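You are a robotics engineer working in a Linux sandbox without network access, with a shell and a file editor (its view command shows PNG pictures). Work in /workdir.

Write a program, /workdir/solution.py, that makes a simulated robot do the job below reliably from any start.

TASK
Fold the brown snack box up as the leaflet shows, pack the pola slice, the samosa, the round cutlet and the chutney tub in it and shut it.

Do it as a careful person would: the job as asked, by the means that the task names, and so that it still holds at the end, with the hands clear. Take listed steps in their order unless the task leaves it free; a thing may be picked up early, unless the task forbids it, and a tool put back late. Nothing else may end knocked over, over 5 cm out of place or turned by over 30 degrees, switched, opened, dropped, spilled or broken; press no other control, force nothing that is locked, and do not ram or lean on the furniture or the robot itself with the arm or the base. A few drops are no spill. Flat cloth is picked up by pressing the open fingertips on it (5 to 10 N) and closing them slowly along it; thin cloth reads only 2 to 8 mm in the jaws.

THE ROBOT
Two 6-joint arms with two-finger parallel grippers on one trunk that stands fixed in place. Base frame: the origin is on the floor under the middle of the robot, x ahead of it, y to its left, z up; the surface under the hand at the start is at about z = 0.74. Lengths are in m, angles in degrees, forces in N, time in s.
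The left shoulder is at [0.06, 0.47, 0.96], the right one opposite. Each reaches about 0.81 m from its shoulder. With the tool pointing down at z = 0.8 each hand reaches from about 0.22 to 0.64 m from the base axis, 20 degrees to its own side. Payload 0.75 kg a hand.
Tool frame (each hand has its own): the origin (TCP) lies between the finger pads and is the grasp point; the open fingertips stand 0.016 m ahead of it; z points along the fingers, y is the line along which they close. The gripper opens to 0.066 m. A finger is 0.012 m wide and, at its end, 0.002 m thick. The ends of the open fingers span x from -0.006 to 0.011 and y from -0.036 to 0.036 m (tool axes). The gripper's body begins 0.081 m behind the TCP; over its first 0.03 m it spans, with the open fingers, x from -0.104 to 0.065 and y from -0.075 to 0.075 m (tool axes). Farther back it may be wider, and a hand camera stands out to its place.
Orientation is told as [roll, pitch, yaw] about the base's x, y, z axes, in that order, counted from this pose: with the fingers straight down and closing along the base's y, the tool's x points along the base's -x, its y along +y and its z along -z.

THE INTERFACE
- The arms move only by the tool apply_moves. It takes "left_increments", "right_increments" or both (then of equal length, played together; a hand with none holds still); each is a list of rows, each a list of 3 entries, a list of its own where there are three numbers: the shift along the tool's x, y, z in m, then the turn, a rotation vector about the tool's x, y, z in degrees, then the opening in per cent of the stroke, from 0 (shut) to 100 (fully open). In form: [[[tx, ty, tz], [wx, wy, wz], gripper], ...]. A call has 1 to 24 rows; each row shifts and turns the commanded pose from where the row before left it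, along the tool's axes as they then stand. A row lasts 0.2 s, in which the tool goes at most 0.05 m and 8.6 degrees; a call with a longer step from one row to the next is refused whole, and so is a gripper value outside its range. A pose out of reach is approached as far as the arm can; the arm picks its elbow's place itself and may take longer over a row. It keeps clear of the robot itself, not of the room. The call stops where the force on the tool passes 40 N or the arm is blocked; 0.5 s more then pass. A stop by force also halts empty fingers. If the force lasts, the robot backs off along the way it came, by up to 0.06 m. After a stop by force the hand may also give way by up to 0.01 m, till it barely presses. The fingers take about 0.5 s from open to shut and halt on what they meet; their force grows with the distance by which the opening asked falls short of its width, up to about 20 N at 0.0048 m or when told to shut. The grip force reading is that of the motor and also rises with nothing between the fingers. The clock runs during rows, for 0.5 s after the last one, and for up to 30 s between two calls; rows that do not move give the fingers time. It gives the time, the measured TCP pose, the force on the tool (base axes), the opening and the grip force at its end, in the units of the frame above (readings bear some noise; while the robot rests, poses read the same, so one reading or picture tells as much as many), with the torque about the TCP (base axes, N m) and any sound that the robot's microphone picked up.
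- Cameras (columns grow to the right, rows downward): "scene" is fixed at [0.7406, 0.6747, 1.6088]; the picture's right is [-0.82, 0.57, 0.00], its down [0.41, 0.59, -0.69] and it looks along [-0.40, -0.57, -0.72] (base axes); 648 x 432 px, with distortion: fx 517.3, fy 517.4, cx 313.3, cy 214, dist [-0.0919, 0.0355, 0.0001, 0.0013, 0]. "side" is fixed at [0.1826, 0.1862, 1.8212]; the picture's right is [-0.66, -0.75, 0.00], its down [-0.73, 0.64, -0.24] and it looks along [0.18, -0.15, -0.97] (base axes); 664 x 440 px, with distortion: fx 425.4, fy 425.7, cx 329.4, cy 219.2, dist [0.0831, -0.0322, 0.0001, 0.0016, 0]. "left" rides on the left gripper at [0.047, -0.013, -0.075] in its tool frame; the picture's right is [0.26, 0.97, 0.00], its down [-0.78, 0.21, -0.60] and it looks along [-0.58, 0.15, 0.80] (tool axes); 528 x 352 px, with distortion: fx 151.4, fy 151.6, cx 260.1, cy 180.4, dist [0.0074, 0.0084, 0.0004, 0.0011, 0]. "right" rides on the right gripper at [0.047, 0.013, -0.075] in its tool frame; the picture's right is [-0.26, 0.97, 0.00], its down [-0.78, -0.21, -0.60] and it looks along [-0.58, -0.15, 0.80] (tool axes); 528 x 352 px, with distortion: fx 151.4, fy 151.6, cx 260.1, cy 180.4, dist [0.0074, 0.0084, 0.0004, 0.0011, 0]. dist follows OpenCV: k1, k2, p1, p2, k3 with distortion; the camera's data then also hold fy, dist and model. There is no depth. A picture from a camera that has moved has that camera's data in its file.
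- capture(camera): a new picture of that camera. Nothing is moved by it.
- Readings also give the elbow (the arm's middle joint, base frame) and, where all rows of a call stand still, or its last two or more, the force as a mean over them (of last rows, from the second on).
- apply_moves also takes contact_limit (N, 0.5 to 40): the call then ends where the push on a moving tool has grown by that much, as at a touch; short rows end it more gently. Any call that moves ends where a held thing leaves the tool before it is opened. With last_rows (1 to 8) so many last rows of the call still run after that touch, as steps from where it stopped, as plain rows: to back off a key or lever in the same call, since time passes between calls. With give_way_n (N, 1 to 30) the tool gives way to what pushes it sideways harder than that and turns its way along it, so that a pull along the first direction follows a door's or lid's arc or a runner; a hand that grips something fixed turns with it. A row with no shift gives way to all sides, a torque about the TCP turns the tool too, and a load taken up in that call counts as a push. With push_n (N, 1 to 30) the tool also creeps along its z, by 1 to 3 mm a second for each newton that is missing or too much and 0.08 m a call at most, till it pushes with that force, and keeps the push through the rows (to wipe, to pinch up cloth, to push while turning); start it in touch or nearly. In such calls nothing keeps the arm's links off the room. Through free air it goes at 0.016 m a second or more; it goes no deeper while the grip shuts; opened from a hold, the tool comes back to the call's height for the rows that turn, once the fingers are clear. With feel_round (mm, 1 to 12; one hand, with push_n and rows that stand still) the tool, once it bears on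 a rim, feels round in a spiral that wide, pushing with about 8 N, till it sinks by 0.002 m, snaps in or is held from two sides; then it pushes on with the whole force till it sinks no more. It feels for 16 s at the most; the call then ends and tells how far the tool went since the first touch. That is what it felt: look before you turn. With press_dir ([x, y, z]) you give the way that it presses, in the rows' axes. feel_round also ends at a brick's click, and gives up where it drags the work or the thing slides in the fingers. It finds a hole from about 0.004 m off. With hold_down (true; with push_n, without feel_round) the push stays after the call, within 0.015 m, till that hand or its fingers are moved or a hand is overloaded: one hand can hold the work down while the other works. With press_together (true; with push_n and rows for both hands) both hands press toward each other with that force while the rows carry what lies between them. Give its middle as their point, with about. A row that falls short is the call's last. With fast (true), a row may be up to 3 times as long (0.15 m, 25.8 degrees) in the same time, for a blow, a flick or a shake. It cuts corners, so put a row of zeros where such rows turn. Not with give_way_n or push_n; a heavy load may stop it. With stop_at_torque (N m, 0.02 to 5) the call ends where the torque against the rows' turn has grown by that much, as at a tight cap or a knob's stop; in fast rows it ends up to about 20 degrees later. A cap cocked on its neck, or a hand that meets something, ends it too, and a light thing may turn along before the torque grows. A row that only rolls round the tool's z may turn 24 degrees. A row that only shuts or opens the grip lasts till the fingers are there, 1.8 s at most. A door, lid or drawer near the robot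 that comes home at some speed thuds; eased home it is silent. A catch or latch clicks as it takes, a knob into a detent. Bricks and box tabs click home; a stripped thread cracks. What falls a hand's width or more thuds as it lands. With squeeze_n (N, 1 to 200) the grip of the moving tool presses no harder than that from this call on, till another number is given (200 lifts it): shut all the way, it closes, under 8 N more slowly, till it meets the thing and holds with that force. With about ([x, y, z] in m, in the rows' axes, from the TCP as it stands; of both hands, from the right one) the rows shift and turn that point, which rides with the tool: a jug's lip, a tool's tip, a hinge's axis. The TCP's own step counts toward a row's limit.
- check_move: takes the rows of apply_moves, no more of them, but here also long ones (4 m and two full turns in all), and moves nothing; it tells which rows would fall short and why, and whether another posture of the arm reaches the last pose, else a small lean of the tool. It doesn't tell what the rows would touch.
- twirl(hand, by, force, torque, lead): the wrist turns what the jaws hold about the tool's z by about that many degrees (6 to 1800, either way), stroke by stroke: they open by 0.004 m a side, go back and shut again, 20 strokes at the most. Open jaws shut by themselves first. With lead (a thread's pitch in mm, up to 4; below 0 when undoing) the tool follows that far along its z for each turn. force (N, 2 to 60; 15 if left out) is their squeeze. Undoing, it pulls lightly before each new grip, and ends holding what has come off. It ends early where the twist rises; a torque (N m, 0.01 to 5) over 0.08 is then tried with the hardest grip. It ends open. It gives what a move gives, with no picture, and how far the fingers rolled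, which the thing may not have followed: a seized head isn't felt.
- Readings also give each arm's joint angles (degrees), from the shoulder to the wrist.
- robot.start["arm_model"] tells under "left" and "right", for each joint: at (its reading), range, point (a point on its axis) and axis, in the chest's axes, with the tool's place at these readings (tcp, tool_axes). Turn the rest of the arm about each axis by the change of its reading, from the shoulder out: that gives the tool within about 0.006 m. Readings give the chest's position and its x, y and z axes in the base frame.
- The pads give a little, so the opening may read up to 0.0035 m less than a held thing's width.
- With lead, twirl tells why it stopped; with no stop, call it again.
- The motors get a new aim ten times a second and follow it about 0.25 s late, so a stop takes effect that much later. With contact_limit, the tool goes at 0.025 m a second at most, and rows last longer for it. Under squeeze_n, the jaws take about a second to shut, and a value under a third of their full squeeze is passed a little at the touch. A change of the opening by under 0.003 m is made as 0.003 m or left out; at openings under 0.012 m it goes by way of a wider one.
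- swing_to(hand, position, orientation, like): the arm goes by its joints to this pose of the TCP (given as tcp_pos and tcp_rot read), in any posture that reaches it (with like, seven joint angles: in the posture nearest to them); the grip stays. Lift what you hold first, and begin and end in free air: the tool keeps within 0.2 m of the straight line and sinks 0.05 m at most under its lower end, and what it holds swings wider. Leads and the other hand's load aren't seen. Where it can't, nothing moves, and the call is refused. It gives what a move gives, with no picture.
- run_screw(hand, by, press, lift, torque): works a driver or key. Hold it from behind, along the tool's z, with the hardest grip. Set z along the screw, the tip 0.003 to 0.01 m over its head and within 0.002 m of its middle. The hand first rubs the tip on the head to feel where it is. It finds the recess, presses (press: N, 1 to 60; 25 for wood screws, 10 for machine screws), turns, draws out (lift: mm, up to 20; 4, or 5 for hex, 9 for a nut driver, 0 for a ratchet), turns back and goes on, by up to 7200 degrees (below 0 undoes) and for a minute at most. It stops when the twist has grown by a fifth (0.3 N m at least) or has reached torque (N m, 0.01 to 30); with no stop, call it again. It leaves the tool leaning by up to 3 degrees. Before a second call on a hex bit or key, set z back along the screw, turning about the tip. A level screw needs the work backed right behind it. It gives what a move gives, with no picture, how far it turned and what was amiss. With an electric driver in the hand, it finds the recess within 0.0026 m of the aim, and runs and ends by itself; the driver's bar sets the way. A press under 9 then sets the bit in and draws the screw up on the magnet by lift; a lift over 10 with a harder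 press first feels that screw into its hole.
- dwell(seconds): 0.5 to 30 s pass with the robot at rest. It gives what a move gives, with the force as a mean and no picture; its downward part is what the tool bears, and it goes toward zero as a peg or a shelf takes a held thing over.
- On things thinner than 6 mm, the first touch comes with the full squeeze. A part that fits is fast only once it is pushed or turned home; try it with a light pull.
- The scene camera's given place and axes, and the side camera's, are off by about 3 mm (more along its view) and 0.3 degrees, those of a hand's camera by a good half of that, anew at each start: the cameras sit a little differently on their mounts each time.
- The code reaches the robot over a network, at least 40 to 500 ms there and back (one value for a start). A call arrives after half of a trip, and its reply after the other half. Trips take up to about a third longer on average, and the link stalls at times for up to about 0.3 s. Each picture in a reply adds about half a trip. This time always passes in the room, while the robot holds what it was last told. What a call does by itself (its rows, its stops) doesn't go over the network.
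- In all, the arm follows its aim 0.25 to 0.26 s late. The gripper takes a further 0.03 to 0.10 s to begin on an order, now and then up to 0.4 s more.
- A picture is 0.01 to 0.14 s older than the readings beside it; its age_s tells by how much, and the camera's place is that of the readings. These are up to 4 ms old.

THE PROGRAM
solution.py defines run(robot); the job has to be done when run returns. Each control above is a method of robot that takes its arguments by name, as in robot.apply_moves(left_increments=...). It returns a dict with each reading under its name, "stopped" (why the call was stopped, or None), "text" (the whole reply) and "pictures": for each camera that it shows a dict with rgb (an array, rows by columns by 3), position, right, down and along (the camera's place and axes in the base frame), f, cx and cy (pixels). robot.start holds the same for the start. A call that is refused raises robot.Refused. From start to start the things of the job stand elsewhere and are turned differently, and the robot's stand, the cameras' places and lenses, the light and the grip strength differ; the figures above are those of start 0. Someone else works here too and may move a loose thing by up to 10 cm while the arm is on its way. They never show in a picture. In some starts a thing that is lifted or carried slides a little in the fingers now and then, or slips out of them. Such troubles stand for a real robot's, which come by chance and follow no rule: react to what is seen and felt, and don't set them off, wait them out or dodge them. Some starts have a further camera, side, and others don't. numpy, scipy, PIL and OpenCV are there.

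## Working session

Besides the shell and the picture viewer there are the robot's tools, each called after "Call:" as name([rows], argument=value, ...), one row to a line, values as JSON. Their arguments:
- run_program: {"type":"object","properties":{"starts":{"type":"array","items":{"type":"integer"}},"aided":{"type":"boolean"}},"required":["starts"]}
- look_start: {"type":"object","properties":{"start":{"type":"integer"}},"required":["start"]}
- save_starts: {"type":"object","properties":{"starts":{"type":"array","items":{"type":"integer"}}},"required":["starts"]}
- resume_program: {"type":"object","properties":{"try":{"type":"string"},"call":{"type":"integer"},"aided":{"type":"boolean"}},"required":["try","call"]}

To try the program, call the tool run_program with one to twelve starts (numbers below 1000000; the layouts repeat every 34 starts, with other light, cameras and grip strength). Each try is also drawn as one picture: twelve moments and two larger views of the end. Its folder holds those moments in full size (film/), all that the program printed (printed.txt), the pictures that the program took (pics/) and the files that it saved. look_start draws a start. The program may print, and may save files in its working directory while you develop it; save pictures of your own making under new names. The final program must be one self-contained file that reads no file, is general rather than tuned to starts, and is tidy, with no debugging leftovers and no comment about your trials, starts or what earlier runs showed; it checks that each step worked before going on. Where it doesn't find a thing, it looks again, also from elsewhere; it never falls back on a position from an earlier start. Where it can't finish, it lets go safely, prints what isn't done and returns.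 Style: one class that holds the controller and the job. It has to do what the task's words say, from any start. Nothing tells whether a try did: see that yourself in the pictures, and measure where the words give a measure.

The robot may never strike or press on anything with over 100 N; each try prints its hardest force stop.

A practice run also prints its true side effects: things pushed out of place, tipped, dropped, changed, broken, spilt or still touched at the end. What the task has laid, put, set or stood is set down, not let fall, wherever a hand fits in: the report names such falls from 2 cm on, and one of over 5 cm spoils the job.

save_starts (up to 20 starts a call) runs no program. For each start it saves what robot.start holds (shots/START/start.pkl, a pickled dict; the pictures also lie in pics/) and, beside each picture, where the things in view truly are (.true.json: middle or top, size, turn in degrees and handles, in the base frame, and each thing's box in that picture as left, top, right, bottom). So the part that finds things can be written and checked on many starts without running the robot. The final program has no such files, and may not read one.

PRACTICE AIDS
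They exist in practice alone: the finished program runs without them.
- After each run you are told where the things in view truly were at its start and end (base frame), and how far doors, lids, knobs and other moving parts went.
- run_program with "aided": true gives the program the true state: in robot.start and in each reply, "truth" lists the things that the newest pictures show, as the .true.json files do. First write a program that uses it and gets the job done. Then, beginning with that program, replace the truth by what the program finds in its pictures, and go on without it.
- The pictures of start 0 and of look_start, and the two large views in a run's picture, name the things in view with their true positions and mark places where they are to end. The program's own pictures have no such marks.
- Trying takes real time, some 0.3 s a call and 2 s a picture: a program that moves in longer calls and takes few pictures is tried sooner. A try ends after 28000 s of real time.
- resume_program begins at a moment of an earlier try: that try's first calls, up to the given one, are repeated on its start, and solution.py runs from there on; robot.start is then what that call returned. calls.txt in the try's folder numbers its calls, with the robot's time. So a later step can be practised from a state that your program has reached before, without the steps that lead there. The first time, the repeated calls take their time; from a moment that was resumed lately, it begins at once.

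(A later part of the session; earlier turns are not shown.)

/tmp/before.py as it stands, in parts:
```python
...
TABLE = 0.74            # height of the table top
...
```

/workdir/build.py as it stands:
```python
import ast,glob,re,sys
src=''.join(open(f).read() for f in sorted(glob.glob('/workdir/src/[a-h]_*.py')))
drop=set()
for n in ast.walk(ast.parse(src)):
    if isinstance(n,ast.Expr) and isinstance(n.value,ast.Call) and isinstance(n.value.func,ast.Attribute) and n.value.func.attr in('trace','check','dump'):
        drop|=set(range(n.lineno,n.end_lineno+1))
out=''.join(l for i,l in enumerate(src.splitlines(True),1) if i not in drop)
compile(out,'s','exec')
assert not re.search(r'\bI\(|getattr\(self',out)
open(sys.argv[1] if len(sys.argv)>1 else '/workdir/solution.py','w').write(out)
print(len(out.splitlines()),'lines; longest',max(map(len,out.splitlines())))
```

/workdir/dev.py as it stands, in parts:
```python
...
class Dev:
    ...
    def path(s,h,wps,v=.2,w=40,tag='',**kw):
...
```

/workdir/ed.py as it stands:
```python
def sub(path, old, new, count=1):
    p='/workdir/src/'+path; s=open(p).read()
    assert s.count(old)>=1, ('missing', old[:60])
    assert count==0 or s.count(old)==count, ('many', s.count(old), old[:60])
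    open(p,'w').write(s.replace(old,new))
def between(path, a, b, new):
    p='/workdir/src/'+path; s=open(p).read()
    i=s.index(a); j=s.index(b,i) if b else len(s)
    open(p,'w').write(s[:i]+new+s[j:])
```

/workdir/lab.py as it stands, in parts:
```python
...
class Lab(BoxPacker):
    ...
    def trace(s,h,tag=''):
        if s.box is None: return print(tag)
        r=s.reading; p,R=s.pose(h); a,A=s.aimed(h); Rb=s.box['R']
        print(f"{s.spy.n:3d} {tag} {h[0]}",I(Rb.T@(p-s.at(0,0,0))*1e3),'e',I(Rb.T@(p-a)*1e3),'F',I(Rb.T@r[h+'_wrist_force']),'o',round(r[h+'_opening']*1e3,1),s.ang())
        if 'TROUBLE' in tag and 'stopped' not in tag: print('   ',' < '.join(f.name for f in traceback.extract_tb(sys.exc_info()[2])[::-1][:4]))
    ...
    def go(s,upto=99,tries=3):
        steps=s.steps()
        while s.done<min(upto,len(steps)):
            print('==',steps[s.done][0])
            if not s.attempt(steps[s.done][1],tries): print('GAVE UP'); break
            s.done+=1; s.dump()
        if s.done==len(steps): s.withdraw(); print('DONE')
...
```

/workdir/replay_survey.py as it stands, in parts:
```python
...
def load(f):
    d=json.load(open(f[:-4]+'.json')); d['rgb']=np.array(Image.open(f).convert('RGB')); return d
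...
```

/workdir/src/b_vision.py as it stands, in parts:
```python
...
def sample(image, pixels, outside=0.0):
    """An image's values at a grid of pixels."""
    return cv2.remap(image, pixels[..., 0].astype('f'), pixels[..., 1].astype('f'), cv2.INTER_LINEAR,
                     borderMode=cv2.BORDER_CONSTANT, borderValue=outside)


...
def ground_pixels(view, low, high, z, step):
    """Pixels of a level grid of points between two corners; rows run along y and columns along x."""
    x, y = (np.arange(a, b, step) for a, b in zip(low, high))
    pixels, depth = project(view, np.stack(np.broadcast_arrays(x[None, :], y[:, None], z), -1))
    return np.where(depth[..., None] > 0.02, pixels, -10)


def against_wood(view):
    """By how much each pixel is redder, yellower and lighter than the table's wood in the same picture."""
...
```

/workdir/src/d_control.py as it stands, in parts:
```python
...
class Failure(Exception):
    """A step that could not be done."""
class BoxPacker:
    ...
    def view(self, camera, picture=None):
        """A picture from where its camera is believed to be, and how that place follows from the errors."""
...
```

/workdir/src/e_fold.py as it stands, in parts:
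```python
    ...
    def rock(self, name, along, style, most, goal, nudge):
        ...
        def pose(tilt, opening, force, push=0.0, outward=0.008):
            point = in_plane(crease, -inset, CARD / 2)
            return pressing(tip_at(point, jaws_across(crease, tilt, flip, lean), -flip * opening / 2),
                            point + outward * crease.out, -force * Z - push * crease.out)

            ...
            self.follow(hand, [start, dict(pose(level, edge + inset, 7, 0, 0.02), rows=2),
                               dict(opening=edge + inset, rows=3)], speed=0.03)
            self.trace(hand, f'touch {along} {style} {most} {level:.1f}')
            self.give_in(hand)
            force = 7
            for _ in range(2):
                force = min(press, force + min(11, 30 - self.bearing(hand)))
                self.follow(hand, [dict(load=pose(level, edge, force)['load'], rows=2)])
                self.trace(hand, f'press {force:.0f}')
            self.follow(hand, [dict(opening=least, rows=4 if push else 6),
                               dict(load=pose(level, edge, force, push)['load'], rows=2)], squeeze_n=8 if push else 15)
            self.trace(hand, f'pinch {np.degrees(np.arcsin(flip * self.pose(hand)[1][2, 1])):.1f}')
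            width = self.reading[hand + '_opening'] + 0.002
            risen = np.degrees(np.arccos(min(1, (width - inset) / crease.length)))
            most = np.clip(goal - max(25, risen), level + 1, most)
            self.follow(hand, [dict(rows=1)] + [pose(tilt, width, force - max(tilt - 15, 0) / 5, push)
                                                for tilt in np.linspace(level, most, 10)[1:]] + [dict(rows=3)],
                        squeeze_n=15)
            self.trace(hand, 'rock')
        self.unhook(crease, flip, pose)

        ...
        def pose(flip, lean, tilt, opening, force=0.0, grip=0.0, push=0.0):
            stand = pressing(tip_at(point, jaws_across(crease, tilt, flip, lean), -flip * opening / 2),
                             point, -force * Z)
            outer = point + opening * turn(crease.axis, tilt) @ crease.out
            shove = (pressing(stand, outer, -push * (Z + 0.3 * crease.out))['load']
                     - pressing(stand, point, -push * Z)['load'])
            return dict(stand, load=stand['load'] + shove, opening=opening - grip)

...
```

```bash
cd /workdir && cat > edge_eval.py <<'EOF'
import pickle,glob,numpy as np,cv2
xs=np.arange(.1,.9,.005)
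def edge(views,slope):
    if not views: return np.nan,0
    c=np.max([v['wood']&((xs-v['pos'][0])<slope*(v['pos'][2]-.74)) for v in views],0)
    w=cv2.morphologyEx(c.astype('u1'),cv2.MORPH_OPEN,np.ones((7,7)))
    if not w.any(): return np.nan,0
    return .1+(int(np.percentile(w[w.any(1)].argmax(1),17))-1)*.005,w.any(1).sum()
rows=[]
for f in glob.glob('surv/*.pkl'):
    d=pickle.load(open(f,'rb')); n=int(f.split('start')[1][:-4]); V=d['views']; fx=[v for v in V if v['fixed']]; hv=[v for v in V if not v['fixed']]
    rows.append((n%34,n,f"old {d['edge']:.3f} new {edge(V,.2)[0]:.3f} s.1 {edge(V,.1)[0]:.3f} hands {edge(hv,.2)[0]:.3f}/{edge(hv,.2)[1]} "+'  '.join(f"[{v['pos'][0]:.2f},{v['pos'][2]:.2f}] {edge([v],9)[0]:.3f} {edge([v],.2)[0]:.3f}" for v in fx)))
for r in sorted(rows): print(*r)
EOF
python3 edge_eval.py
```

```text
0 2040 old 0.240 new 0.235 s.1 0.235 hands 0.240/179 [0.41,1.38] 0.250 0.250  [0.16,1.81] 0.240 0.240
1 2041 old 0.190 new 0.190 s.1 0.190 hands 0.190/207 [0.17,1.55] 0.195 0.195  [0.07,2.08] 0.190 0.190
12 2018 old 0.180 new 0.180 s.1 0.180 hands 0.185/173 [0.75,1.65] 0.190 0.190  [0.13,1.81] 0.180 0.180
13 1033 old 0.280 new 0.280 s.1 0.280 hands 0.280/223 [0.17,1.39] 0.285 nan  [0.13,2.12] 0.280 0.280
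13 2019 old 0.280 new 0.280 s.1 0.280 hands 0.280/247 [0.09,1.60] 0.280 nan  [0.32,1.80] 0.285 0.285
13 2019 old 0.280 new 0.280 s.1 0.280 hands 0.280/247 [0.09,1.60] 0.280 nan  [0.32,1.80] 0.285 0.285
14 2020 old 0.235 new 0.235 s.1 0.235 hands 0.235/140 [0.20,1.36] 0.240 0.235  [0.00,1.77] 0.235 nan
15 2021 old 0.230 new 0.235 s.1 0.235 hands 0.235/215 [0.24,1.37] 0.235 0.235  [0.04,1.74] 0.230 nan
16 2022 old 0.185 new 0.185 s.1 0.185 hands 0.190/192 [0.15,1.74] 0.195 0.195  [0.70,1.88] 0.185 0.185
17 1037 old 0.145 new 0.145 s.1 0.145 hands 0.145/227 [0.14,1.48] 0.185 0.180  [-0.00,1.76] 0.200 0.125
17 2023 old 0.145 new 0.145 s.1 0.140 hands 0.145/206 [-0.08,1.58] 0.210 nan  [0.09,2.14] 0.185 0.185
18 2024 old 0.230 new 0.230 s.1 0.230 hands 0.230/220 [0.17,1.65] 0.240 0.240  [0.11,2.13] 0.230 0.230
19 2025 old 0.235 new 0.235 s.1 0.235 hands 0.235/191 [0.24,1.59] 0.240 0.240  [0.59,1.85] 0.235 0.235
20 2026 old 0.185 new 0.185 s.1 0.185 hands 0.185/223 [0.63,1.69] 0.195 0.195  [0.05,1.83] 0.195 0.195
21 2027 old 0.155 new 0.150 s.1 0.150 hands 0.150/203 [-0.09,1.51] 0.225 nan  [0.07,1.75] 0.190 0.190
22 1042 old 0.235 new 0.235 s.1 0.235 hands 0.235/215 [0.40,1.35] 0.240 0.240  [0.14,2.11] 0.235 0.235
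22 2028 old 0.235 new 0.235 s.1 0.235 hands 0.235/202 [0.15,1.46] 0.235 0.235  [0.26,1.80] 0.240 0.240
23 1043 old 0.175 new 0.175 s.1 0.175 hands 0.175/229 [-0.03,1.55] 0.200 nan  [0.17,1.76] 0.190 0.190
23 2029 old 0.180 new 0.180 s.1 0.180 hands 0.180/216 [-0.06,1.46] 0.215 nan  [0.28,1.77] 0.195 0.195
24 1044 old 0.230 new 0.230 s.1 0.230 hands 0.230/231 [0.42,1.60] 0.240 0.240  [0.22,1.83] 0.240 0.240
24 2030 old 0.230 new 0.230 s.1 0.230 hands 0.230/267 [0.17,1.48] 0.230 0.230  [0.15,1.82] 0.230 0.230
25 2031 old 0.335 new 0.335 s.1 0.335 hands 0.335/183 [0.30,1.63] 0.345 0.345  [0.35,1.87] 0.340 0.340
26 1046 old 0.230 new 0.235 s.1 0.235 hands 0.235/203 [-0.01,1.63] 0.235 nan  [-0.13,2.10] 0.230 nan
26 2032 old 0.235 new 0.235 s.1 0.240 hands 0.240/213 [0.65,1.62] 0.240 0.240  [0.08,1.59] 0.235 nan
27 1047 old 0.230 new 0.235 s.1 0.240 hands 0.240/205 [-0.14,1.41] 0.230 nan  [0.09,2.10] 0.235 0.235
27 2033 old 0.230 new 0.240 s.1 0.240 hands 0.240/216 [0.80,1.62] 0.240 0.240  [-0.00,1.52] 0.230 nan
28 1048 old 0.230 new 0.225 s.1 0.230 hands 0.230/159 [0.12,1.53] 0.235 0.230  [0.16,1.82] 0.230 0.230
28 2034 old 0.235 new 0.235 s.1 0.235 hands 0.235/157 [0.08,1.63] 0.240 nan  [0.55,2.16] 0.235 0.235
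29 1049 old 0.330 new 0.330 s.1 0.330 hands 0.330/183 [0.68,1.66] 0.335 0.335  [0.30,1.86] 0.335 0.335
29 2035 old 0.240 new 0.335 s.1 0.335 hands 0.335/131 [-0.57,2.09] 0.240 nan  [0.75,1.84] 0.335 0.335
30 1050 old 0.235 new 0.235 s.1 0.235 hands 0.235/220 [0.14,1.84] 0.235 0.235  [0.57,2.13] 0.240 0.240
30 2036 old 0.235 new 0.235 s.1 0.235 hands 0.235/235 [-0.02,1.64] 0.235 nan  [0.49,1.80] 0.240 0.240
31 1051 old 0.275 new 0.280 s.1 0.280 hands 0.280/211 [0.06,1.95] 0.275 0.255  [0.26,1.79] 0.285 0.285
31 2037 old 0.280 new 0.280 s.1 0.280 hands 0.280/200 [0.26,1.39] 0.390 0.285  [0.27,1.79] 0.290 0.290
32 1052 old 0.225 new 0.235 s.1 0.235 hands 0.235/206 [0.21,1.47] 0.235 0.235  [-0.14,2.08] 0.225 nan
32 2038 old 0.240 new 0.240 s.1 0.240 hands 0.240/192 [0.22,1.52] 0.240 0.240  [0.05,2.14] 0.240 0.235
33 2039 old 0.285 new 0.285 s.1 0.285 hands 0.285/206 [0.07,1.75] 0.285 nan  [0.14,1.78] 0.290 0.280
```

```bash
cd /workdir && grep -h " touch \| press [0-9]* l" runs/1[0-4]*/out.txt | python3 -c "
import sys,re,collections
c=collections.Counter()
for l in sys.stdin:
    m=re.search(r' e (-?\d+),(-?\d+),(-?\d+)',l)
    if m: c[int(m[3])]+=1
print(sorted(c.items()))"; for i in $(seq 0 33); do ls shots/$i/pics | grep -c "side.png"; done | tr '\n' ' '; grep -l "'side'" *.py | tr '\n' ' '; grep -n "def map_table" -A18 src/b_vision.py
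```

```text
[(-5, 5), (-4, 36), (-3, 184), (-2, 725), (-1, 1367), (0, 678), (1, 94), (2, 1)]
1 1 1 1 1 1 1 1 1 1 1 1 1 1 1 1 1 1 1 1 1 1 1 1 1 1 1 1 1 1 1 1 1 1 solution.py t1.py t10.py t13.py t14.py t16.py tab.py 298:def map_table(views, box, step=0.005):
299-    """The x of the table's near edge, and a function that tells how far points are from other things on the table."""
300-    def shown(masks):
301-        cells = np.max([sample(cv2.erode(mask, np.ones((3, 3))), ground_pixels(view, low, high, TABLE, step))
302-                        for view, mask in zip(views, masks)], 0) > 0.5
303-        return cv2.morphologyEx(cells.astype('u1'), cv2.MORPH_OPEN, np.ones((7, 7)))
304-
305-    low, high = np.array([0.1, -0.5]), np.array([0.9, 0.9])
306-    bare = shown([view['brown'] for view in views])
307-    wood = shown([view['brown'] * (against_wood(view)[0] > -0.12) for view in views])
308-    _, parts = cv2.connectedComponents(cv2.morphologyEx(bare, cv2.MORPH_CLOSE, np.ones((2, 2))), connectivity=4)
309-    column, row = ((box['p'][:2] - low) / step).astype(int)
310-    bare = parts == parts[row, column]
311-    edge = int(np.percentile(wood[wood.any(1)].argmax(1), 17))
312-    bare[:, :edge + 4] = True
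313-    room = cv2.distanceTransform(bare.astype('u1'), cv2.DIST_L2, 5) * step
314-    return low[0] + (edge - 1) * step, lambda points: sample(room, (points[..., :2] - low) / step)
315-
316-
```

```bash
cd /workdir && cat > /tmp/e.py <<'EOF'
import sys; sys.path.insert(0,'/workdir')
from ed import *
between('b_vision.py', '''    """The x of the table's near edge, and a function''', "    _, parts = cv2.connectedComponents(cv2.morphologyEx(bare", '''    """The x of the table's near edge, and a function that tells how far points are from other things on the table.

    Only rays that run down steeply or toward the robot tell the edge; others may meet the table's wooden front."""
    def shown(mask_of, slope):
        cells = np.max([sample(cv2.erode(mask_of(view), np.ones((3, 3))), ground_pixels(view, low, high, TABLE, step))
                        * (x - view['position'][0] < slope * (view['position'][2] - TABLE)) for view in views], 0)
        return cv2.morphologyEx((cells > 0.5).astype('u1'), cv2.MORPH_OPEN, np.ones((7, 7)))

    low, high = np.array([0.1, -0.5]), np.array([0.9, 0.9])
    x = np.arange(low[0], high[0], step)
    bare = shown(lambda view: view['brown'], np.inf)
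    wood = shown(lambda view: view['brown'] * (against_wood(view)[0] > -0.12), 0.15)
''')
sub('e_fold.py', """                self.trace(hand, f'press {force:.0f}')
""", """                self.trace(hand, f'press {force:.0f}')
                if 'near' in name and self.pose(hand)[0][2] < start['p'][2] - 0.008:
                    self.table_edge = max(self.table_edge, crease.hinge[0] + 0.015)
                    raise Failure(f'the table does not bear the {name}')
""")
EOF
python3 /tmp/e.py && python3 build.py && python3 replay_survey.py runs/146_start2035 && python3 replay_survey.py runs/142_start2027 && sed -n 1,48p src/e_fold.py | grep -n "table_edge"
```

```text
2113 lines; longest 120
0.335 [0.48622599 0.13665138 0.7415    ]
0.15000000000000002 [0.28256624 0.04491165 0.7415    ]
13:                style = crease.hinge[0] > self.table_edge - 0.003 and self.style('left', lambda flip, lean: [
27:            if count == 0 or standing or self.box['p'][0] < self.table_edge + 0.035:
```

```bash
cd /workdir && cp solution.py keep/solution_147.py && cat > solution.py <<'EOF'
import sys; sys.path.insert(0,'/workdir')
from lab import *
def run(robot):
    s=Lab(robot); s.go(1,7); print('edge',s.table_edge); s.table_edge=0.24; s.go(2,7)
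EOF
```

```text
(no output)
```

Call:
run_program(starts=[2035,2031], aided=true)

```text
start 2035: the program ran to its end; ended at 395 s after 266 calls; force stops 0; side effects: none; picture: runs/147_start2035/film.png
truly, at the start (base frame, m): brown snack box middle [0.488, 0.135, 0.741], turned -8.0 degrees; pola slice middle [0.65, -0.177, 0.761], turned -90.0 degrees; brown snack box inside top [0.488, 0.137, 0.743], turned -8.0 degrees; samosa middle [0.568, -0.178, 0.759], turned -90.0 degrees; round cutlet middle [0.483, -0.178, 0.759], turned 90.0 degrees; chutney tub middle [0.4, -0.178, 0.761], turned -90.0 degrees; brown snack box left side middle [0.368, 0.151, 0.741], turned to 0.0 degrees (shut 90.0, open 0.0); brown snack box left front ear middle [0.351, 0.025, 0.741], turned to -0.0 degrees (shut 90.0, open 0.0); brown snack box front wall middle [0.471, 0.01, 0.741], turned to -0.0 degrees (shut 90.0, open 0.0); brown snack box wall top middle [0.467, -0.017, 0.741], turned to -0.0 degrees (shut 90.0, open 0.0); small white board middle [0.525, -0.178, 0.745], turned -90.0 degrees; brown snack box inner wall middle [0.464, -0.043, 0.741], turned to 0.0 degrees (shut 90.0, open 0.0); brown snack box left back ear middle [0.385, 0.275, 0.741], turned to 0.0 degrees (shut 90.0, open 0.0); brown snack box back wall middle [0.505, 0.26, 0.741], turned to -0.0 degrees (shut 90.0, open 0.0); brown snack box right side middle [0.607, 0.119, 0.741], turned to 0.0 degrees (shut 90.0, open 0.0); brown snack box right front ear middle [0.59, -0.007, 0.741], turned to -0.0 degrees (shut 90.0, open 0.0)
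truly, at the end (base frame, m): brown snack box middle [0.45, 0.28, 0.741], turned 1.0 degrees; pola slice middle [0.65, -0.177, 0.761], turned -90.0 degrees; brown snack box inside top [0.45, 0.282, 0.743], turned 1.0 degrees; samosa middle [0.568, -0.178, 0.759], turned -90.0 degrees; round cutlet middle [0.483, -0.178, 0.759], turned 90.0 degrees; chutney tub middle [0.4, -0.178, 0.761], turned -90.0 degrees; brown snack box left side middle [0.351, 0.278, 0.766], turned to 85.7 degrees (shut 90.0, open 0.0); brown snack box left front ear middle [0.349, 0.151, 0.765], turned to -10.2 degrees (shut 90.0, open 0.0); brown snack box left back ear middle [0.345, 0.403, 0.765], turned to -10.2 degrees (shut 90.0, open 0.0); brown snack box front wall middle [0.452, 0.154, 0.742], turned to 0.4 degrees (shut 90.0, open 0.0); brown snack box back wall middle [0.448, 0.406, 0.742], turned to 0.0 degrees (shut 90.0, open 0.0); brown snack box right side middle [0.548, 0.282, 0.766], turned to 86.7 degrees (shut 90.0, open 0.0); brown snack box wall top middle [0.452, 0.127, 0.742], turned to -0.0 degrees (shut 90.0, open 0.0); brown snack box inner wall middle [0.453, 0.1, 0.742], turned to -0.0 degrees (shut 90.0, open 0.0); brown snack box right front ear middle [0.557, 0.155, 0.765], turned to -14.7 degrees (shut 90.0, open 0.0); brown snack box right back ear middle [0.552, 0.406, 0.765], turned to -14.7 degrees (shut 90.0, open 0.0)
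truly, parts that move: brown snack box left side turns from 90 (shut) to 0 (open) degrees: 0 at the start, 0 to 146.6 on the way, 85.7 at the end; brown snack box left front ear turns from 90 (shut) to 0 (open) degrees: -0 at the start, -27.9 to -0 on the way, -10.2 at the end; brown snack box front wall turns from 90 (shut) to 0 (open) degrees: -0 at the start, -0 to 0.6 on the way, 0.4 at the end; brown snack box wall top turns from 90 (shut) to 0 (open) degrees: -0 at the start, -0 to -0 on the way, -0 at the end; brown snack box inner wall turns from 90 (shut) to 0 (open) degrees: 0 at the start, 0 to 0 on the way, -0 at the end; brown snack box left back ear turns from 90 (shut) to 0 (open) degrees: 0 at the start, -27.9 to 0.2 on the way, -10.2 at the end; brown snack box back wall turns from 90 (shut) to 0 (open) degrees: -0 at the start, -0.1 to 0.2 on the way, 0 at the end; brown snack box right side turns from 90 (shut) to 0 (open) degrees: 0 at the start, 0 to 149 on the way, 86.7 at the end

start 2031: the program ran to its end; ended at 449 s after 255 calls; force stops 0; side effects: none; picture: runs/147_start2031/film.png
truly, at the start (base frame, m): brown snack box middle [0.517, 0.215, 0.741], turned -20.0 degrees; pola slice middle [0.474, -0.352, 0.761], turned -174.0 degrees; brown snack box inside top [0.518, 0.217, 0.743], turned -20.0 degrees; samosa middle [0.464, -0.27, 0.759], turned -174.0 degrees; round cutlet middle [0.455, -0.186, 0.759], turned 6.0 degrees; chutney tub middle [0.446, -0.103, 0.761], turned -174.0 degrees; brown snack box left front ear middle [0.359, 0.138, 0.741], turned to -0.0 degrees (shut 90.0, open 0.0); brown snack box inner wall middle [0.454, 0.047, 0.741], turned to 0.0 degrees (shut 90.0, open 0.0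); brown snack box wall top middle [0.463, 0.072, 0.741], turned to -0.0 degrees (shut 90.0, open 0.0); brown snack box front wall middle [0.473, 0.097, 0.741], turned to -0.0 degrees (shut 90.0, open 0.0); small white board middle [0.46, -0.227, 0.745], turned -174.0 degrees; brown snack box left side middle [0.404, 0.257, 0.741], turned to 0.0 degrees (shut 90.0, open 0.0); brown snack box right front ear middle [0.585, 0.054, 0.741], turned to -0.0 degrees (shut 90.0, open 0.0); brown snack box left back ear middle [0.448, 0.375, 0.741], turned to 0.0 degrees (shut 90.0, open 0.0); brown snack box right side middle [0.63, 0.173, 0.741], turned to 0.0 degrees (shut 90.0, open 0.0); brown snack box back wall middle [0.561, 0.333, 0.741], turned to -0.0 degrees (shut 90.0, open 0.0)
truly, at the end (base frame, m): brown snack box middle [0.435, 0.278, 0.741], turned 1.0 degrees; pola slice middle [0.474, -0.352, 0.761], turned -174.0 degrees; brown snack box inside top [0.435, 0.279, 0.743], turned 1.0 degrees; samosa middle [0.464, -0.27, 0.759], turned -174.0 degrees; round cutlet middle [0.455, -0.186, 0.759], turned 6.0 degrees; chutney tub middle [0.446, -0.103, 0.761], turned -174.0 degrees; brown snack box left side middle [0.337, 0.275, 0.766], turned to 85.2 degrees (shut 90.0, open 0.0); brown snack box left front ear middle [0.335, 0.148, 0.765], turned to -8.8 degrees (shut 90.0, open 0.0); brown snack box left back ear middle [0.33, 0.4, 0.765], turned to -8.8 degrees (shut 90.0, open 0.0); brown snack box front wall middle [0.438, 0.152, 0.742], turned to 0.3 degrees (shut 90.0, open 0.0); brown snack box back wall middle [0.432, 0.403, 0.741], turned to -0.0 degrees (shut 90.0, open 0.0); brown snack box wall top middle [0.439, 0.125, 0.742], turned to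 -0.1 degrees (shut 90.0, open 0.0); brown snack box right side middle [0.534, 0.28, 0.766], turned to 85.7 degrees (shut 90.0, open 0.0); brown snack box inner wall middle [0.44, 0.098, 0.742], turned to -0.1 degrees (shut 90.0, open 0.0); brown snack box right front ear middle [0.543, 0.153, 0.765], turned to -11.8 degrees (shut 90.0, open 0.0); brown snack box right back ear middle [0.536, 0.405, 0.765], turned to -11.7 degrees (shut 90.0, open 0.0)
truly, parts that move: brown snack box left front ear turns from 90 (shut) to 0 (open) degrees: -0 at the start, -26.1 to -0 on the way, -8.8 at the end; brown snack box inner wall turns from 90 (shut) to 0 (open) degrees: 0 at the start, -0.1 to 0 on the way, -0.1 at the end; brown snack box wall top turns from 90 (shut) to 0 (open) degrees: -0 at the start, -0.1 to -0 on the way, -0.1 at the end; brown snack box front wall turns from 90 (shut) to 0 (open) degrees: -0 at the start, -0 to 0.4 on the way, 0.3 at the end; brown snack box left side turns from 90 (shut) to 0 (open) degrees: 0 at the start, 0 to 145.7 on the way, 85.2 at the end; brown snack box right front ear turns from 90 (shut) to 0 (open) degrees: -0 at the start, -30.7 to -0 on the way, -11.8 at the end; brown snack box left back ear turns from 90 (shut) to 0 (open) degrees: 0 at the start, -26 to 0.3 on the way, -8.8 at the end; brown snack box right side turns from 90 (shut) to 0 (open) degrees: 0 at the start, 0 to 147.5 on the way, 85.7 at the end
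```

```bash
cd /workdir && for r in 2035 2031; do grep "edge\|TROUBLE\|place \| touch \| press \| off " runs/147_start$r/out.txt | tail -26 | cut -c1-130; echo; done
```

```text
 64 off l 121,-5,83 e 3,-2,-1 F 0,0,-3 o 66.0 fs=20 T=383,188,-9
 76 touch 0.0 (1, 0) 42 -3.0 l 119,-3,19 e 0,0,1 F -6,3,9 o 48.1 T=386,187,-9
 77 press 18 l 119,-3,19 e 1,0,1 F -5,2,19 o 48.1 
 78 press 22 l 119,-3,19 e 1,0,1 F 0,0,24 o 48.1 
 82 off l 121,-2,87 e 1,1,2 F -1,0,-2 o 66.0 fs=33 T=384,188,-8
105 off l 102,-1,87 e 1,2,3 F -1,1,-3 o 66.0 fs=77 T=370,191,-10
108 place sides 410,265 0.000 now 0.098 l 117,0,87 e 1,2,3 F -1,1,-3 o 66.0 
135 off l 72,-4,83 e -2,-1,-1 F -1,0,-3 o 66.0 fs=87 ffe=-15 fbe=-15 T=404,263,-1
149 touch 0.0 (-1, 0) 42 -3.1 l -120,0,12 e -1,3,-5 F 1,-1,3 o 52.2 T=400,263,-1 tilt=15
150 press 18 l -127,6,3 e -8,9,-14 F 0,-1,3 o 52.0 T=389,265,-1 tilt=28
152 off l -125,-1,67 e 1,2,-5 F -2,1,-2 o 64.6 T=396,265,-1 tilt=0
155 place sides 435,280 0.003 now 0.174 l -117,-3,67 e 1,2,-5 F -2,1,-2 o 64.6 
174 touch 0.0 (-1, 0) 42 -2.7 l -118,-4,18 e 1,-1,0 F -5,1,11 o 55.2 fs=87 T=433,276,0
175 press 18 l -117,-4,18 e 2,-1,0 F -5,0,21 o 55.2 
176 press 27 l -117,-4,18 e 2,-1,0 F -4,1,29 o 55.0 
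180 off l -116,-3,86 e 2,0,2 F 0,0,-2 o 65.5 
192 touch 0.0 (-1, 0) 42 -3.4 l -117,-3,17 e 2,0,0 F -2,3,10 o 54.3 T=432,278,0
193 press 18 l -117,-3,17 e 2,0,0 F -1,4,22 o 54.3 
194 press 26 l -117,-3,17 e 2,0,0 F -2,2,27 o 54.3 
198 off l -117,-4,86 e 1,-1,1 F -1,1,-4 o 65.5 ns=21 T=435,279,0
212 touch 0.0 (-1, 0) 42 -3.0 l -116,-4,18 e 3,-1,0 F -2,1,10 o 49.5 T=433,278,0
213 press 18 l -116,-4,18 e 3,-1,0 F -4,2,21 o 49.5 
214 press 22 l -116,-4,18 e 3,-1,0 F -4,2,21 o 49.2 
218 off l -116,-5,87 e 4,-2,3 F -2,0,-2 o 66.0 ns=34 T=440,279,0
242 off l -101,-3,84 e 1,0,0 F -1,-1,-3 o 66.0 ns=71 T=444,280,1
263 off l -77,-4,85 e 0,-1,1 F -1,0,-1 o 66.0 ns=86 nfe=-10 nbe=-10 T=450,280,1

 83 off l 122,-3,82 e 2,-2,-3 F 0,0,-3 o 66.0 fs=23 T=390,224,-23
 95 touch 0.0 (1, 10) 37 -3.0 l 118,-2,17 e 0,-1,-1 F -2,0,8 o 47.1 T=392,223,-23
 96 press 18 l 119,-2,16 e 0,-1,-2 F 1,1,20 o 47.1 
 97 press 22 l 119,-2,16 e 0,-1,-2 F -3,2,22 o 46.9 
101 off l 118,-2,81 e -2,-1,-3 F 0,-1,-2 o 66.0 fs=33 T=385,225,-22
121 off l 101,-2,83 e 0,-1,-2 F 0,0,-3 o 65.7 fs=74 T=367,234,-23
124 place sides 410,265 0.000 now 0.099 l 120,-1,83 e 0,-1,-2 F 0,0,-3 o 65.7 
149 off l 73,-2,85 e 0,-1,1 F -1,0,-2 o 66.0 fs=86 ffe=-12 fbe=-12 T=400,267,-1
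163 touch 0.0 (-1, 0) 42 -3.1 l -118,-4,16 e 1,-1,-2 F -2,0,5 o 52.3 ns=1 T=401,268,-1 tilt=1
164 press 18 l -120,-2,10 e -1,1,-7 F 1,-1,4 o 51.3 T=398,268,-2 tilt=14
165 press 27 l -123,1,6 e -4,4,-11 F 1,-1,3 o 51.2 T=394,269,-2 tilt=20
167 off l -124,-6,72 e 2,-3,0 F 0,1,-2 o 64.2 T=398,269,-2 tilt=0
170 place sides 430,280 0.000 now 0.140 l -121,-8,72 e 2,-3,0 F 0,1,-2 o 64.2 
185 touch 0.0 (-1, 0) 42 -2.7 l -118,-3,16 e 1,0,-1 F -2,2,6 o 53.6 fs=86 T=429,277,1
186 press 18 l -118,-3,16 e 1,0,-2 F -2,2,23 o 53.6 
187 press 25 l -118,-3,16 e 1,0,-2 F -2,2,27 o 53.6 
191 off l -116,-3,84 e 2,0,0 F -1,2,-3 o 65.8 
205 touch 0.0 (-1, 0) 42 -3.0 l -120,-1,16 e -1,2,-2 F 1,1,9 o 49.1 T=433,277,0
206 press 18 l -120,-1,15 e 0,2,-2 F 0,0,27 o 48.8 T=432,277,0
207 press 21 l -120,-1,15 e 0,2,-2 F 0,-1,30 o 48.8 
211 off l -120,-2,81 e 0,1,-4 F 0,0,-2 o 66.0 ns=30 T=433,278,0
223 touch 0.0 (-1, 0) 42 -3.0 l -119,-1,16 e -1,2,-2 F 0,2,11 o 45.1 T=430,277,0
224 press 18 l -118,-1,16 e -1,2,-2 F 1,0,26 o 45.0 
225 press 22 l -118,-1,16 e -1,2,-2 F 0,-1,27 o 44.9 
229 off l -121,-3,82 e -1,0,-2 F 0,0,-3 o 66.0 ns=66 T=431,278,1
252 off l -81,-3,85 e 0,0,0 F -1,0,-2 o 65.9 ns=85 nfe=-9 nbe=-9 T=435,278,1
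```

```bash
cd /workdir && cat > noside.sh <<'EOF'
#!/bin/bash
cat > /workdir/solution.py <<EOT
import sys; sys.path.insert(0,'/workdir')
from lab import *
def run(robot):
    class R:
        start=dict(robot.start,pictures={k:v for k,v in robot.start['pictures'].items() if k!='side'}); Refused=robot.Refused
        def __getattr__(s,k): return getattr(robot,k)
    Lab(R()).go(13,7)
EOT
EOF
chmod +x noside.sh; ./noside.sh; cp -r src keep/src_147
```

```text
(no output)
```

Call:
run_program(starts=[2042,2043,2044,2045,2046,2047,2048,2049,2050,2051,2035,2023], aided=true)

```text
start 2042: the program ran to its end; ended at 1946 s after 950 calls; force stops 0; side effects: none; picture: runs/148_start2042/film.png
truly, at the start (base frame, m): brown snack box middle [0.443, 0.119, 0.741], turned 10.0 degrees; pola slice middle [0.556, -0.198, 0.761], turned -77.0 degrees; brown snack box inside top [0.443, 0.121, 0.743], turned 10.0 degrees; samosa middle [0.476, -0.217, 0.759], turned -77.0 degrees; round cutlet middle [0.394, -0.237, 0.759], turned 103.0 degrees; chutney tub middle [0.313, -0.255, 0.761], turned -77.0 degrees; small white board middle [0.435, -0.227, 0.745], turned -77.0 degrees; brown snack box left side middle [0.324, 0.098, 0.741], turned to 0.0 degrees (shut 90.0, open 0.0); brown snack box left front ear middle [0.346, -0.027, 0.741], turned to -0.0 degrees (shut 90.0, open 0.0); brown snack box inner wall middle [0.474, -0.058, 0.741], turned to 0.0 degrees (shut 90.0, open 0.0); brown snack box left back ear middle [0.303, 0.222, 0.741], turned to 0.0 degrees (shut 90.0, open 0.0); brown snack box wall top middle [0.47, -0.032, 0.741], turned to -0.0 degrees (shut 90.0, open 0.0); brown snack box front wall middle [0.465, -0.005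, 0.741], turned to -0.0 degrees (shut 90.0, open 0.0); brown snack box back wall middle [0.422, 0.243, 0.741], turned to -0.0 degrees (shut 90.0, open 0.0); brown snack box right side middle [0.562, 0.14, 0.741], turned to 0.0 degrees (shut 90.0, open 0.0); brown snack box left lid wing middle [0.291, 0.346, 0.741], turned to 0.0 degrees (shut 90.0, open 0.0)
truly, at the end (base frame, m): brown snack box middle [0.385, 0.033, 0.741], turned 1.0 degrees; pola slice middle [0.44, 0.079, 0.754], turned -108.0 degrees; brown snack box inside top [0.385, 0.035, 0.743], turned 1.0 degrees; samosa middle [0.341, 0.066, 0.752], turned 132.0 degrees; round cutlet middle [0.432, -0.007, 0.752], turned 28.0 degrees; chutney tub middle [0.349, -0.008, 0.754], turned -61.0 degrees; small white board middle [0.435, -0.227, 0.745], turned -77.0 degrees; green napkin middle [0.638, -0.413, 0.763], its own corners [[0.653, -0.417, 0.741], [0.671, -0.31, 0.741], [0.606, -0.345, 0.754], [0.621, -0.533, 0.741]], 23% lying open; brown snack box wall top middle [0.387, -0.065, 0.79], turned to 81.5 degrees (shut 90.0, open 0.0)
truly, parts that move: brown snack box left side turns from 90 (shut) to 0 (open) degrees: 0 at the start, 0 to 147.4 on the way, 89.6 at the end; brown snack box left front ear turns from 90 (shut) to 0 (open) degrees: -0 at the start, -31.3 to 152.8 on the way, 89.6 at the end; brown snack box inner wall turns from 90 (shut) to 0 (open) degrees: 0 at the start, -0.7 to 109.1 on the way, 98.8 at the end; brown snack box left back ear turns from 90 (shut) to 0 (open) degrees: 0 at the start, -31.2 to 155.4 on the way, 89.6 at the end; brown snack box wall top turns from 90 (shut) to 0 (open) degrees: -0 at the start, -1 to 97.7 on the way, 81.5 at the end; brown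 snack box front wall turns from 90 (shut) to 0 (open) degrees: -0 at the start, -0.2 to 90.6 on the way, 89.5 at the end; brown snack box back wall turns from 90 (shut) to 0 (open) degrees: -0 at the start, -0.8 to 90.5 on the way, 87.5 at the end; brown snack box right side turns from 90 (shut) to 0 (open) degrees: 0 at the start, 0 to 146.7 on the way, 89.6 at the end

start 2043: the program ran to its end; ended at 1577 s after 882 calls; force stops 2, the hardest at 40 N; side effects: none; picture: runs/148_start2043/film.png
truly, at the start (base frame, m): brown snack box middle [0.351, 0.114, 0.741], turned 0.0 degrees; pola slice middle [0.344, -0.199, 0.761], turned 71.0 degrees; brown snack box inside top [0.351, 0.115, 0.743], turned 0.0 degrees; samosa middle [0.422, -0.225, 0.759], turned 71.0 degrees; round cutlet middle [0.502, -0.253, 0.759], turned -109.0 degrees; chutney tub middle [0.58, -0.28, 0.761], turned 71.0 degrees; brown snack box left side middle [0.23, 0.114, 0.741], turned to 0.0 degrees (shut 90.0, open 0.0); brown snack box left front ear middle [0.23, -0.013, 0.741], turned to -0.0 degrees (shut 90.0, open 0.0); small white board middle [0.462, -0.239, 0.745], turned 71.0 degrees; brown snack box front wall middle [0.35, -0.012, 0.741], turned to -0.0 degrees (shut 90.0, open 0.0); brown snack box wall top middle [0.35, -0.04, 0.741], turned to -0.0 degrees (shut 90.0, open 0.0); brown snack box inner wall middle [0.35, -0.066, 0.741], turned to 0.0 degrees (shut 90.0, open 0.0); brown snack box left back ear middle [0.231, 0.239, 0.741], turned to 0.0 degrees (shut 90.0, open 0.0); brown snack box back wall middle [0.351, 0.239, 0.741], turned to -0.0 degrees (shut 90.0, open 0.0); brown snack box right side middle [0.471, 0.113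, 0.741], turned to 0.0 degrees (shut 90.0, open 0.0); brown snack box right front ear middle [0.471, -0.014, 0.741], turned to -0.0 degrees (shut 90.0, open 0.0)
truly, at the end (base frame, m): brown snack box middle [0.382, 0.015, 0.741], turned 1.0 degrees; pola slice middle [0.418, 0.059, 0.754], turned -89.0 degrees; brown snack box inside top [0.381, 0.017, 0.743], turned 1.0 degrees; samosa middle [0.347, 0.055, 0.752], turned -5.0 degrees; round cutlet middle [0.424, -0.027, 0.752], turned 102.0 degrees; chutney tub middle [0.345, -0.026, 0.754], turned 117.0 degrees; small white board middle [0.462, -0.239, 0.745], turned 71.0 degrees; green napkin middle [0.588, -0.463, 0.763], its own corners [[0.603, -0.467, 0.741], [0.621, -0.36, 0.741], [0.556, -0.395, 0.754], [0.571, -0.583, 0.741]], 23% lying open; brown snack box wall top middle [0.384, -0.084, 0.79], turned to 80.2 degrees (shut 90.0, open 0.0); brown snack box left front ear middle [0.316, -0.085, 0.766], turned to 89.6 degrees (shut 90.0, open 0.0); brown snack box front wall middle [0.384, -0.087, 0.766], turned to 89.5 degrees (shut 90.0, open 0.0)
truly, parts that move: brown snack box left side turns from 90 (shut) to 0 (open) degrees: 0 at the start, 0 to 146.9 on the way, 89.5 at the end; brown snack box left front ear turns from 90 (shut) to 0 (open) degrees: -0 at the start, -28.5 to 153.4 on the way, 89.6 at the end; brown snack box front wall turns from 90 (shut) to 0 (open) degrees: -0 at the start, -0.2 to 90.7 on the way, 89.5 at the end; brown snack box wall top turns from 90 (shut) to 0 (open) degrees: -0 at the start, -0.1 to 97.4 on the way, 80.2 at the end; brown snack box inner wall turns from 90 (shut) to 0 (open) degrees: 0 at the start, -0.1 to 109.4 on the way, 99 at the end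; brown snack box left back ear turns from 90 (shut) to 0 (open) degrees: 0 at the start, -28.5 to 157.8 on the way, 89.7 at the end; brown snack box back wall turns from 90 (shut) to 0 (open) degrees: -0 at the start, -0.6 to 90.5 on the way, 87.5 at the end; brown snack box right side turns from 90 (shut) to 0 (open) degrees: 0 at the start, 0 to 146.5 on the way, 89.5 at the end

start 2044: the program ran to its end; ended at 1535 s after 872 calls; force stops 2, the hardest at 43 N; side effects: none; picture: runs/148_start2044/film.png
truly, at the start (base frame, m): brown snack box middle [0.41, 0.144, 0.741], turned -25.0 degrees; pola slice middle [0.382, -0.2, 0.761], turned 85.0 degrees; brown snack box inside top [0.411, 0.145, 0.743], turned -25.0 degrees; samosa middle [0.464, -0.207, 0.759], turned 85.0 degrees; round cutlet middle [0.548, -0.214, 0.759], turned -95.0 degrees; chutney tub middle [0.631, -0.221, 0.761], turned 85.0 degrees; small white board middle [0.506, -0.21, 0.745], turned 85.0 degrees; brown snack box left front ear middle [0.247, 0.079, 0.741], turned to -0.0 degrees (shut 90.0, open 0.0); brown snack box front wall middle [0.357, 0.03, 0.741], turned to -0.0 degrees (shut 90.0, open 0.0); brown snack box wall top middle [0.345, 0.005, 0.741], turned to -0.0 degrees (shut 90.0, open 0.0); brown snack box inner wall middle [0.334, -0.019, 0.741], turned to 0.0 degrees (shut 90.0, open 0.0); brown snack box right front ear middle [0.465, -0.023, 0.741], turned to -0.0 degrees (shut 90.0, open 0.0); brown snack box left side middle [0.301, 0.195, 0.741], turned to 0.0 degrees (shut 90.0, open 0.0); green napkin middle [0.638, -0.414, 0.763], its own corners [[0.653, -0.417, 0.741], [0.671, -0.31, 0.741], [0.606, -0.345, 0.754],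 [0.621, -0.533, 0.741]], 23% lying open; brown snack box right side middle [0.519, 0.092, 0.741], turned to 0.0 degrees (shut 90.0, open 0.0); brown snack box left back ear middle [0.354, 0.308, 0.741], turned to 0.0 degrees (shut 90.0, open 0.0)
truly, at the end (base frame, m): brown snack box middle [0.388, 0.034, 0.741], turned 0.0 degrees; pola slice middle [0.428, 0.079, 0.754], turned -92.0 degrees; brown snack box inside top [0.388, 0.035, 0.743], turned 0.0 degrees; samosa middle [0.352, 0.078, 0.752], turned -16.0 degrees; round cutlet middle [0.432, -0.008, 0.752], turned -171.0 degrees; chutney tub middle [0.347, -0.008, 0.754], turned -170.0 degrees; small white board middle [0.506, -0.21, 0.745], turned 85.0 degrees; green napkin middle [0.638, -0.414, 0.763], its own corners [[0.653, -0.417, 0.741], [0.671, -0.31, 0.741], [0.606, -0.345, 0.754], [0.621, -0.533, 0.741]], 23% lying open; brown snack box wall top middle [0.388, -0.065, 0.79], turned to 81.9 degrees (shut 90.0, open 0.0); brown snack box left front ear middle [0.321, -0.065, 0.766], turned to 89.6 degrees (shut 90.0, open 0.0)
truly, parts that move: brown snack box left front ear turns from 90 (shut) to 0 (open) degrees: -0 at the start, -27.9 to 153.6 on the way, 89.6 at the end; brown snack box front wall turns from 90 (shut) to 0 (open) degrees: -0 at the start, -0.2 to 90.7 on the way, 89.5 at the end; brown snack box wall top turns from 90 (shut) to 0 (open) degrees: -0 at the start, -1 to 97.8 on the way, 81.9 at the end; brown snack box inner wall turns from 90 (shut) to 0 (open) degrees: 0 at the start, -0.7 to 110.5 on the way, 98.4 at the end; brown snack box right front ear turns from 90 (shut) to 0 (open) degrees: -0 at the start, -30 to 151.2 on the way, 89.6 at the end; brown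 snack box left side turns from 90 (shut) to 0 (open) degrees: 0 at the start, 0 to 146.7 on the way, 89.6 at the end; brown snack box right side turns from 90 (shut) to 0 (open) degrees: 0 at the start, 0 to 147.7 on the way, 89.6 at the end; brown snack box left back ear turns from 90 (shut) to 0 (open) degrees: 0 at the start, -27.9 to 156.1 on the way, 89.6 at the end

start 2045: the program ran to its end; ended at 1720 s after 903 calls; force stops 3, the hardest at 40 N; side effects: none; picture: runs/148_start2045/film.png
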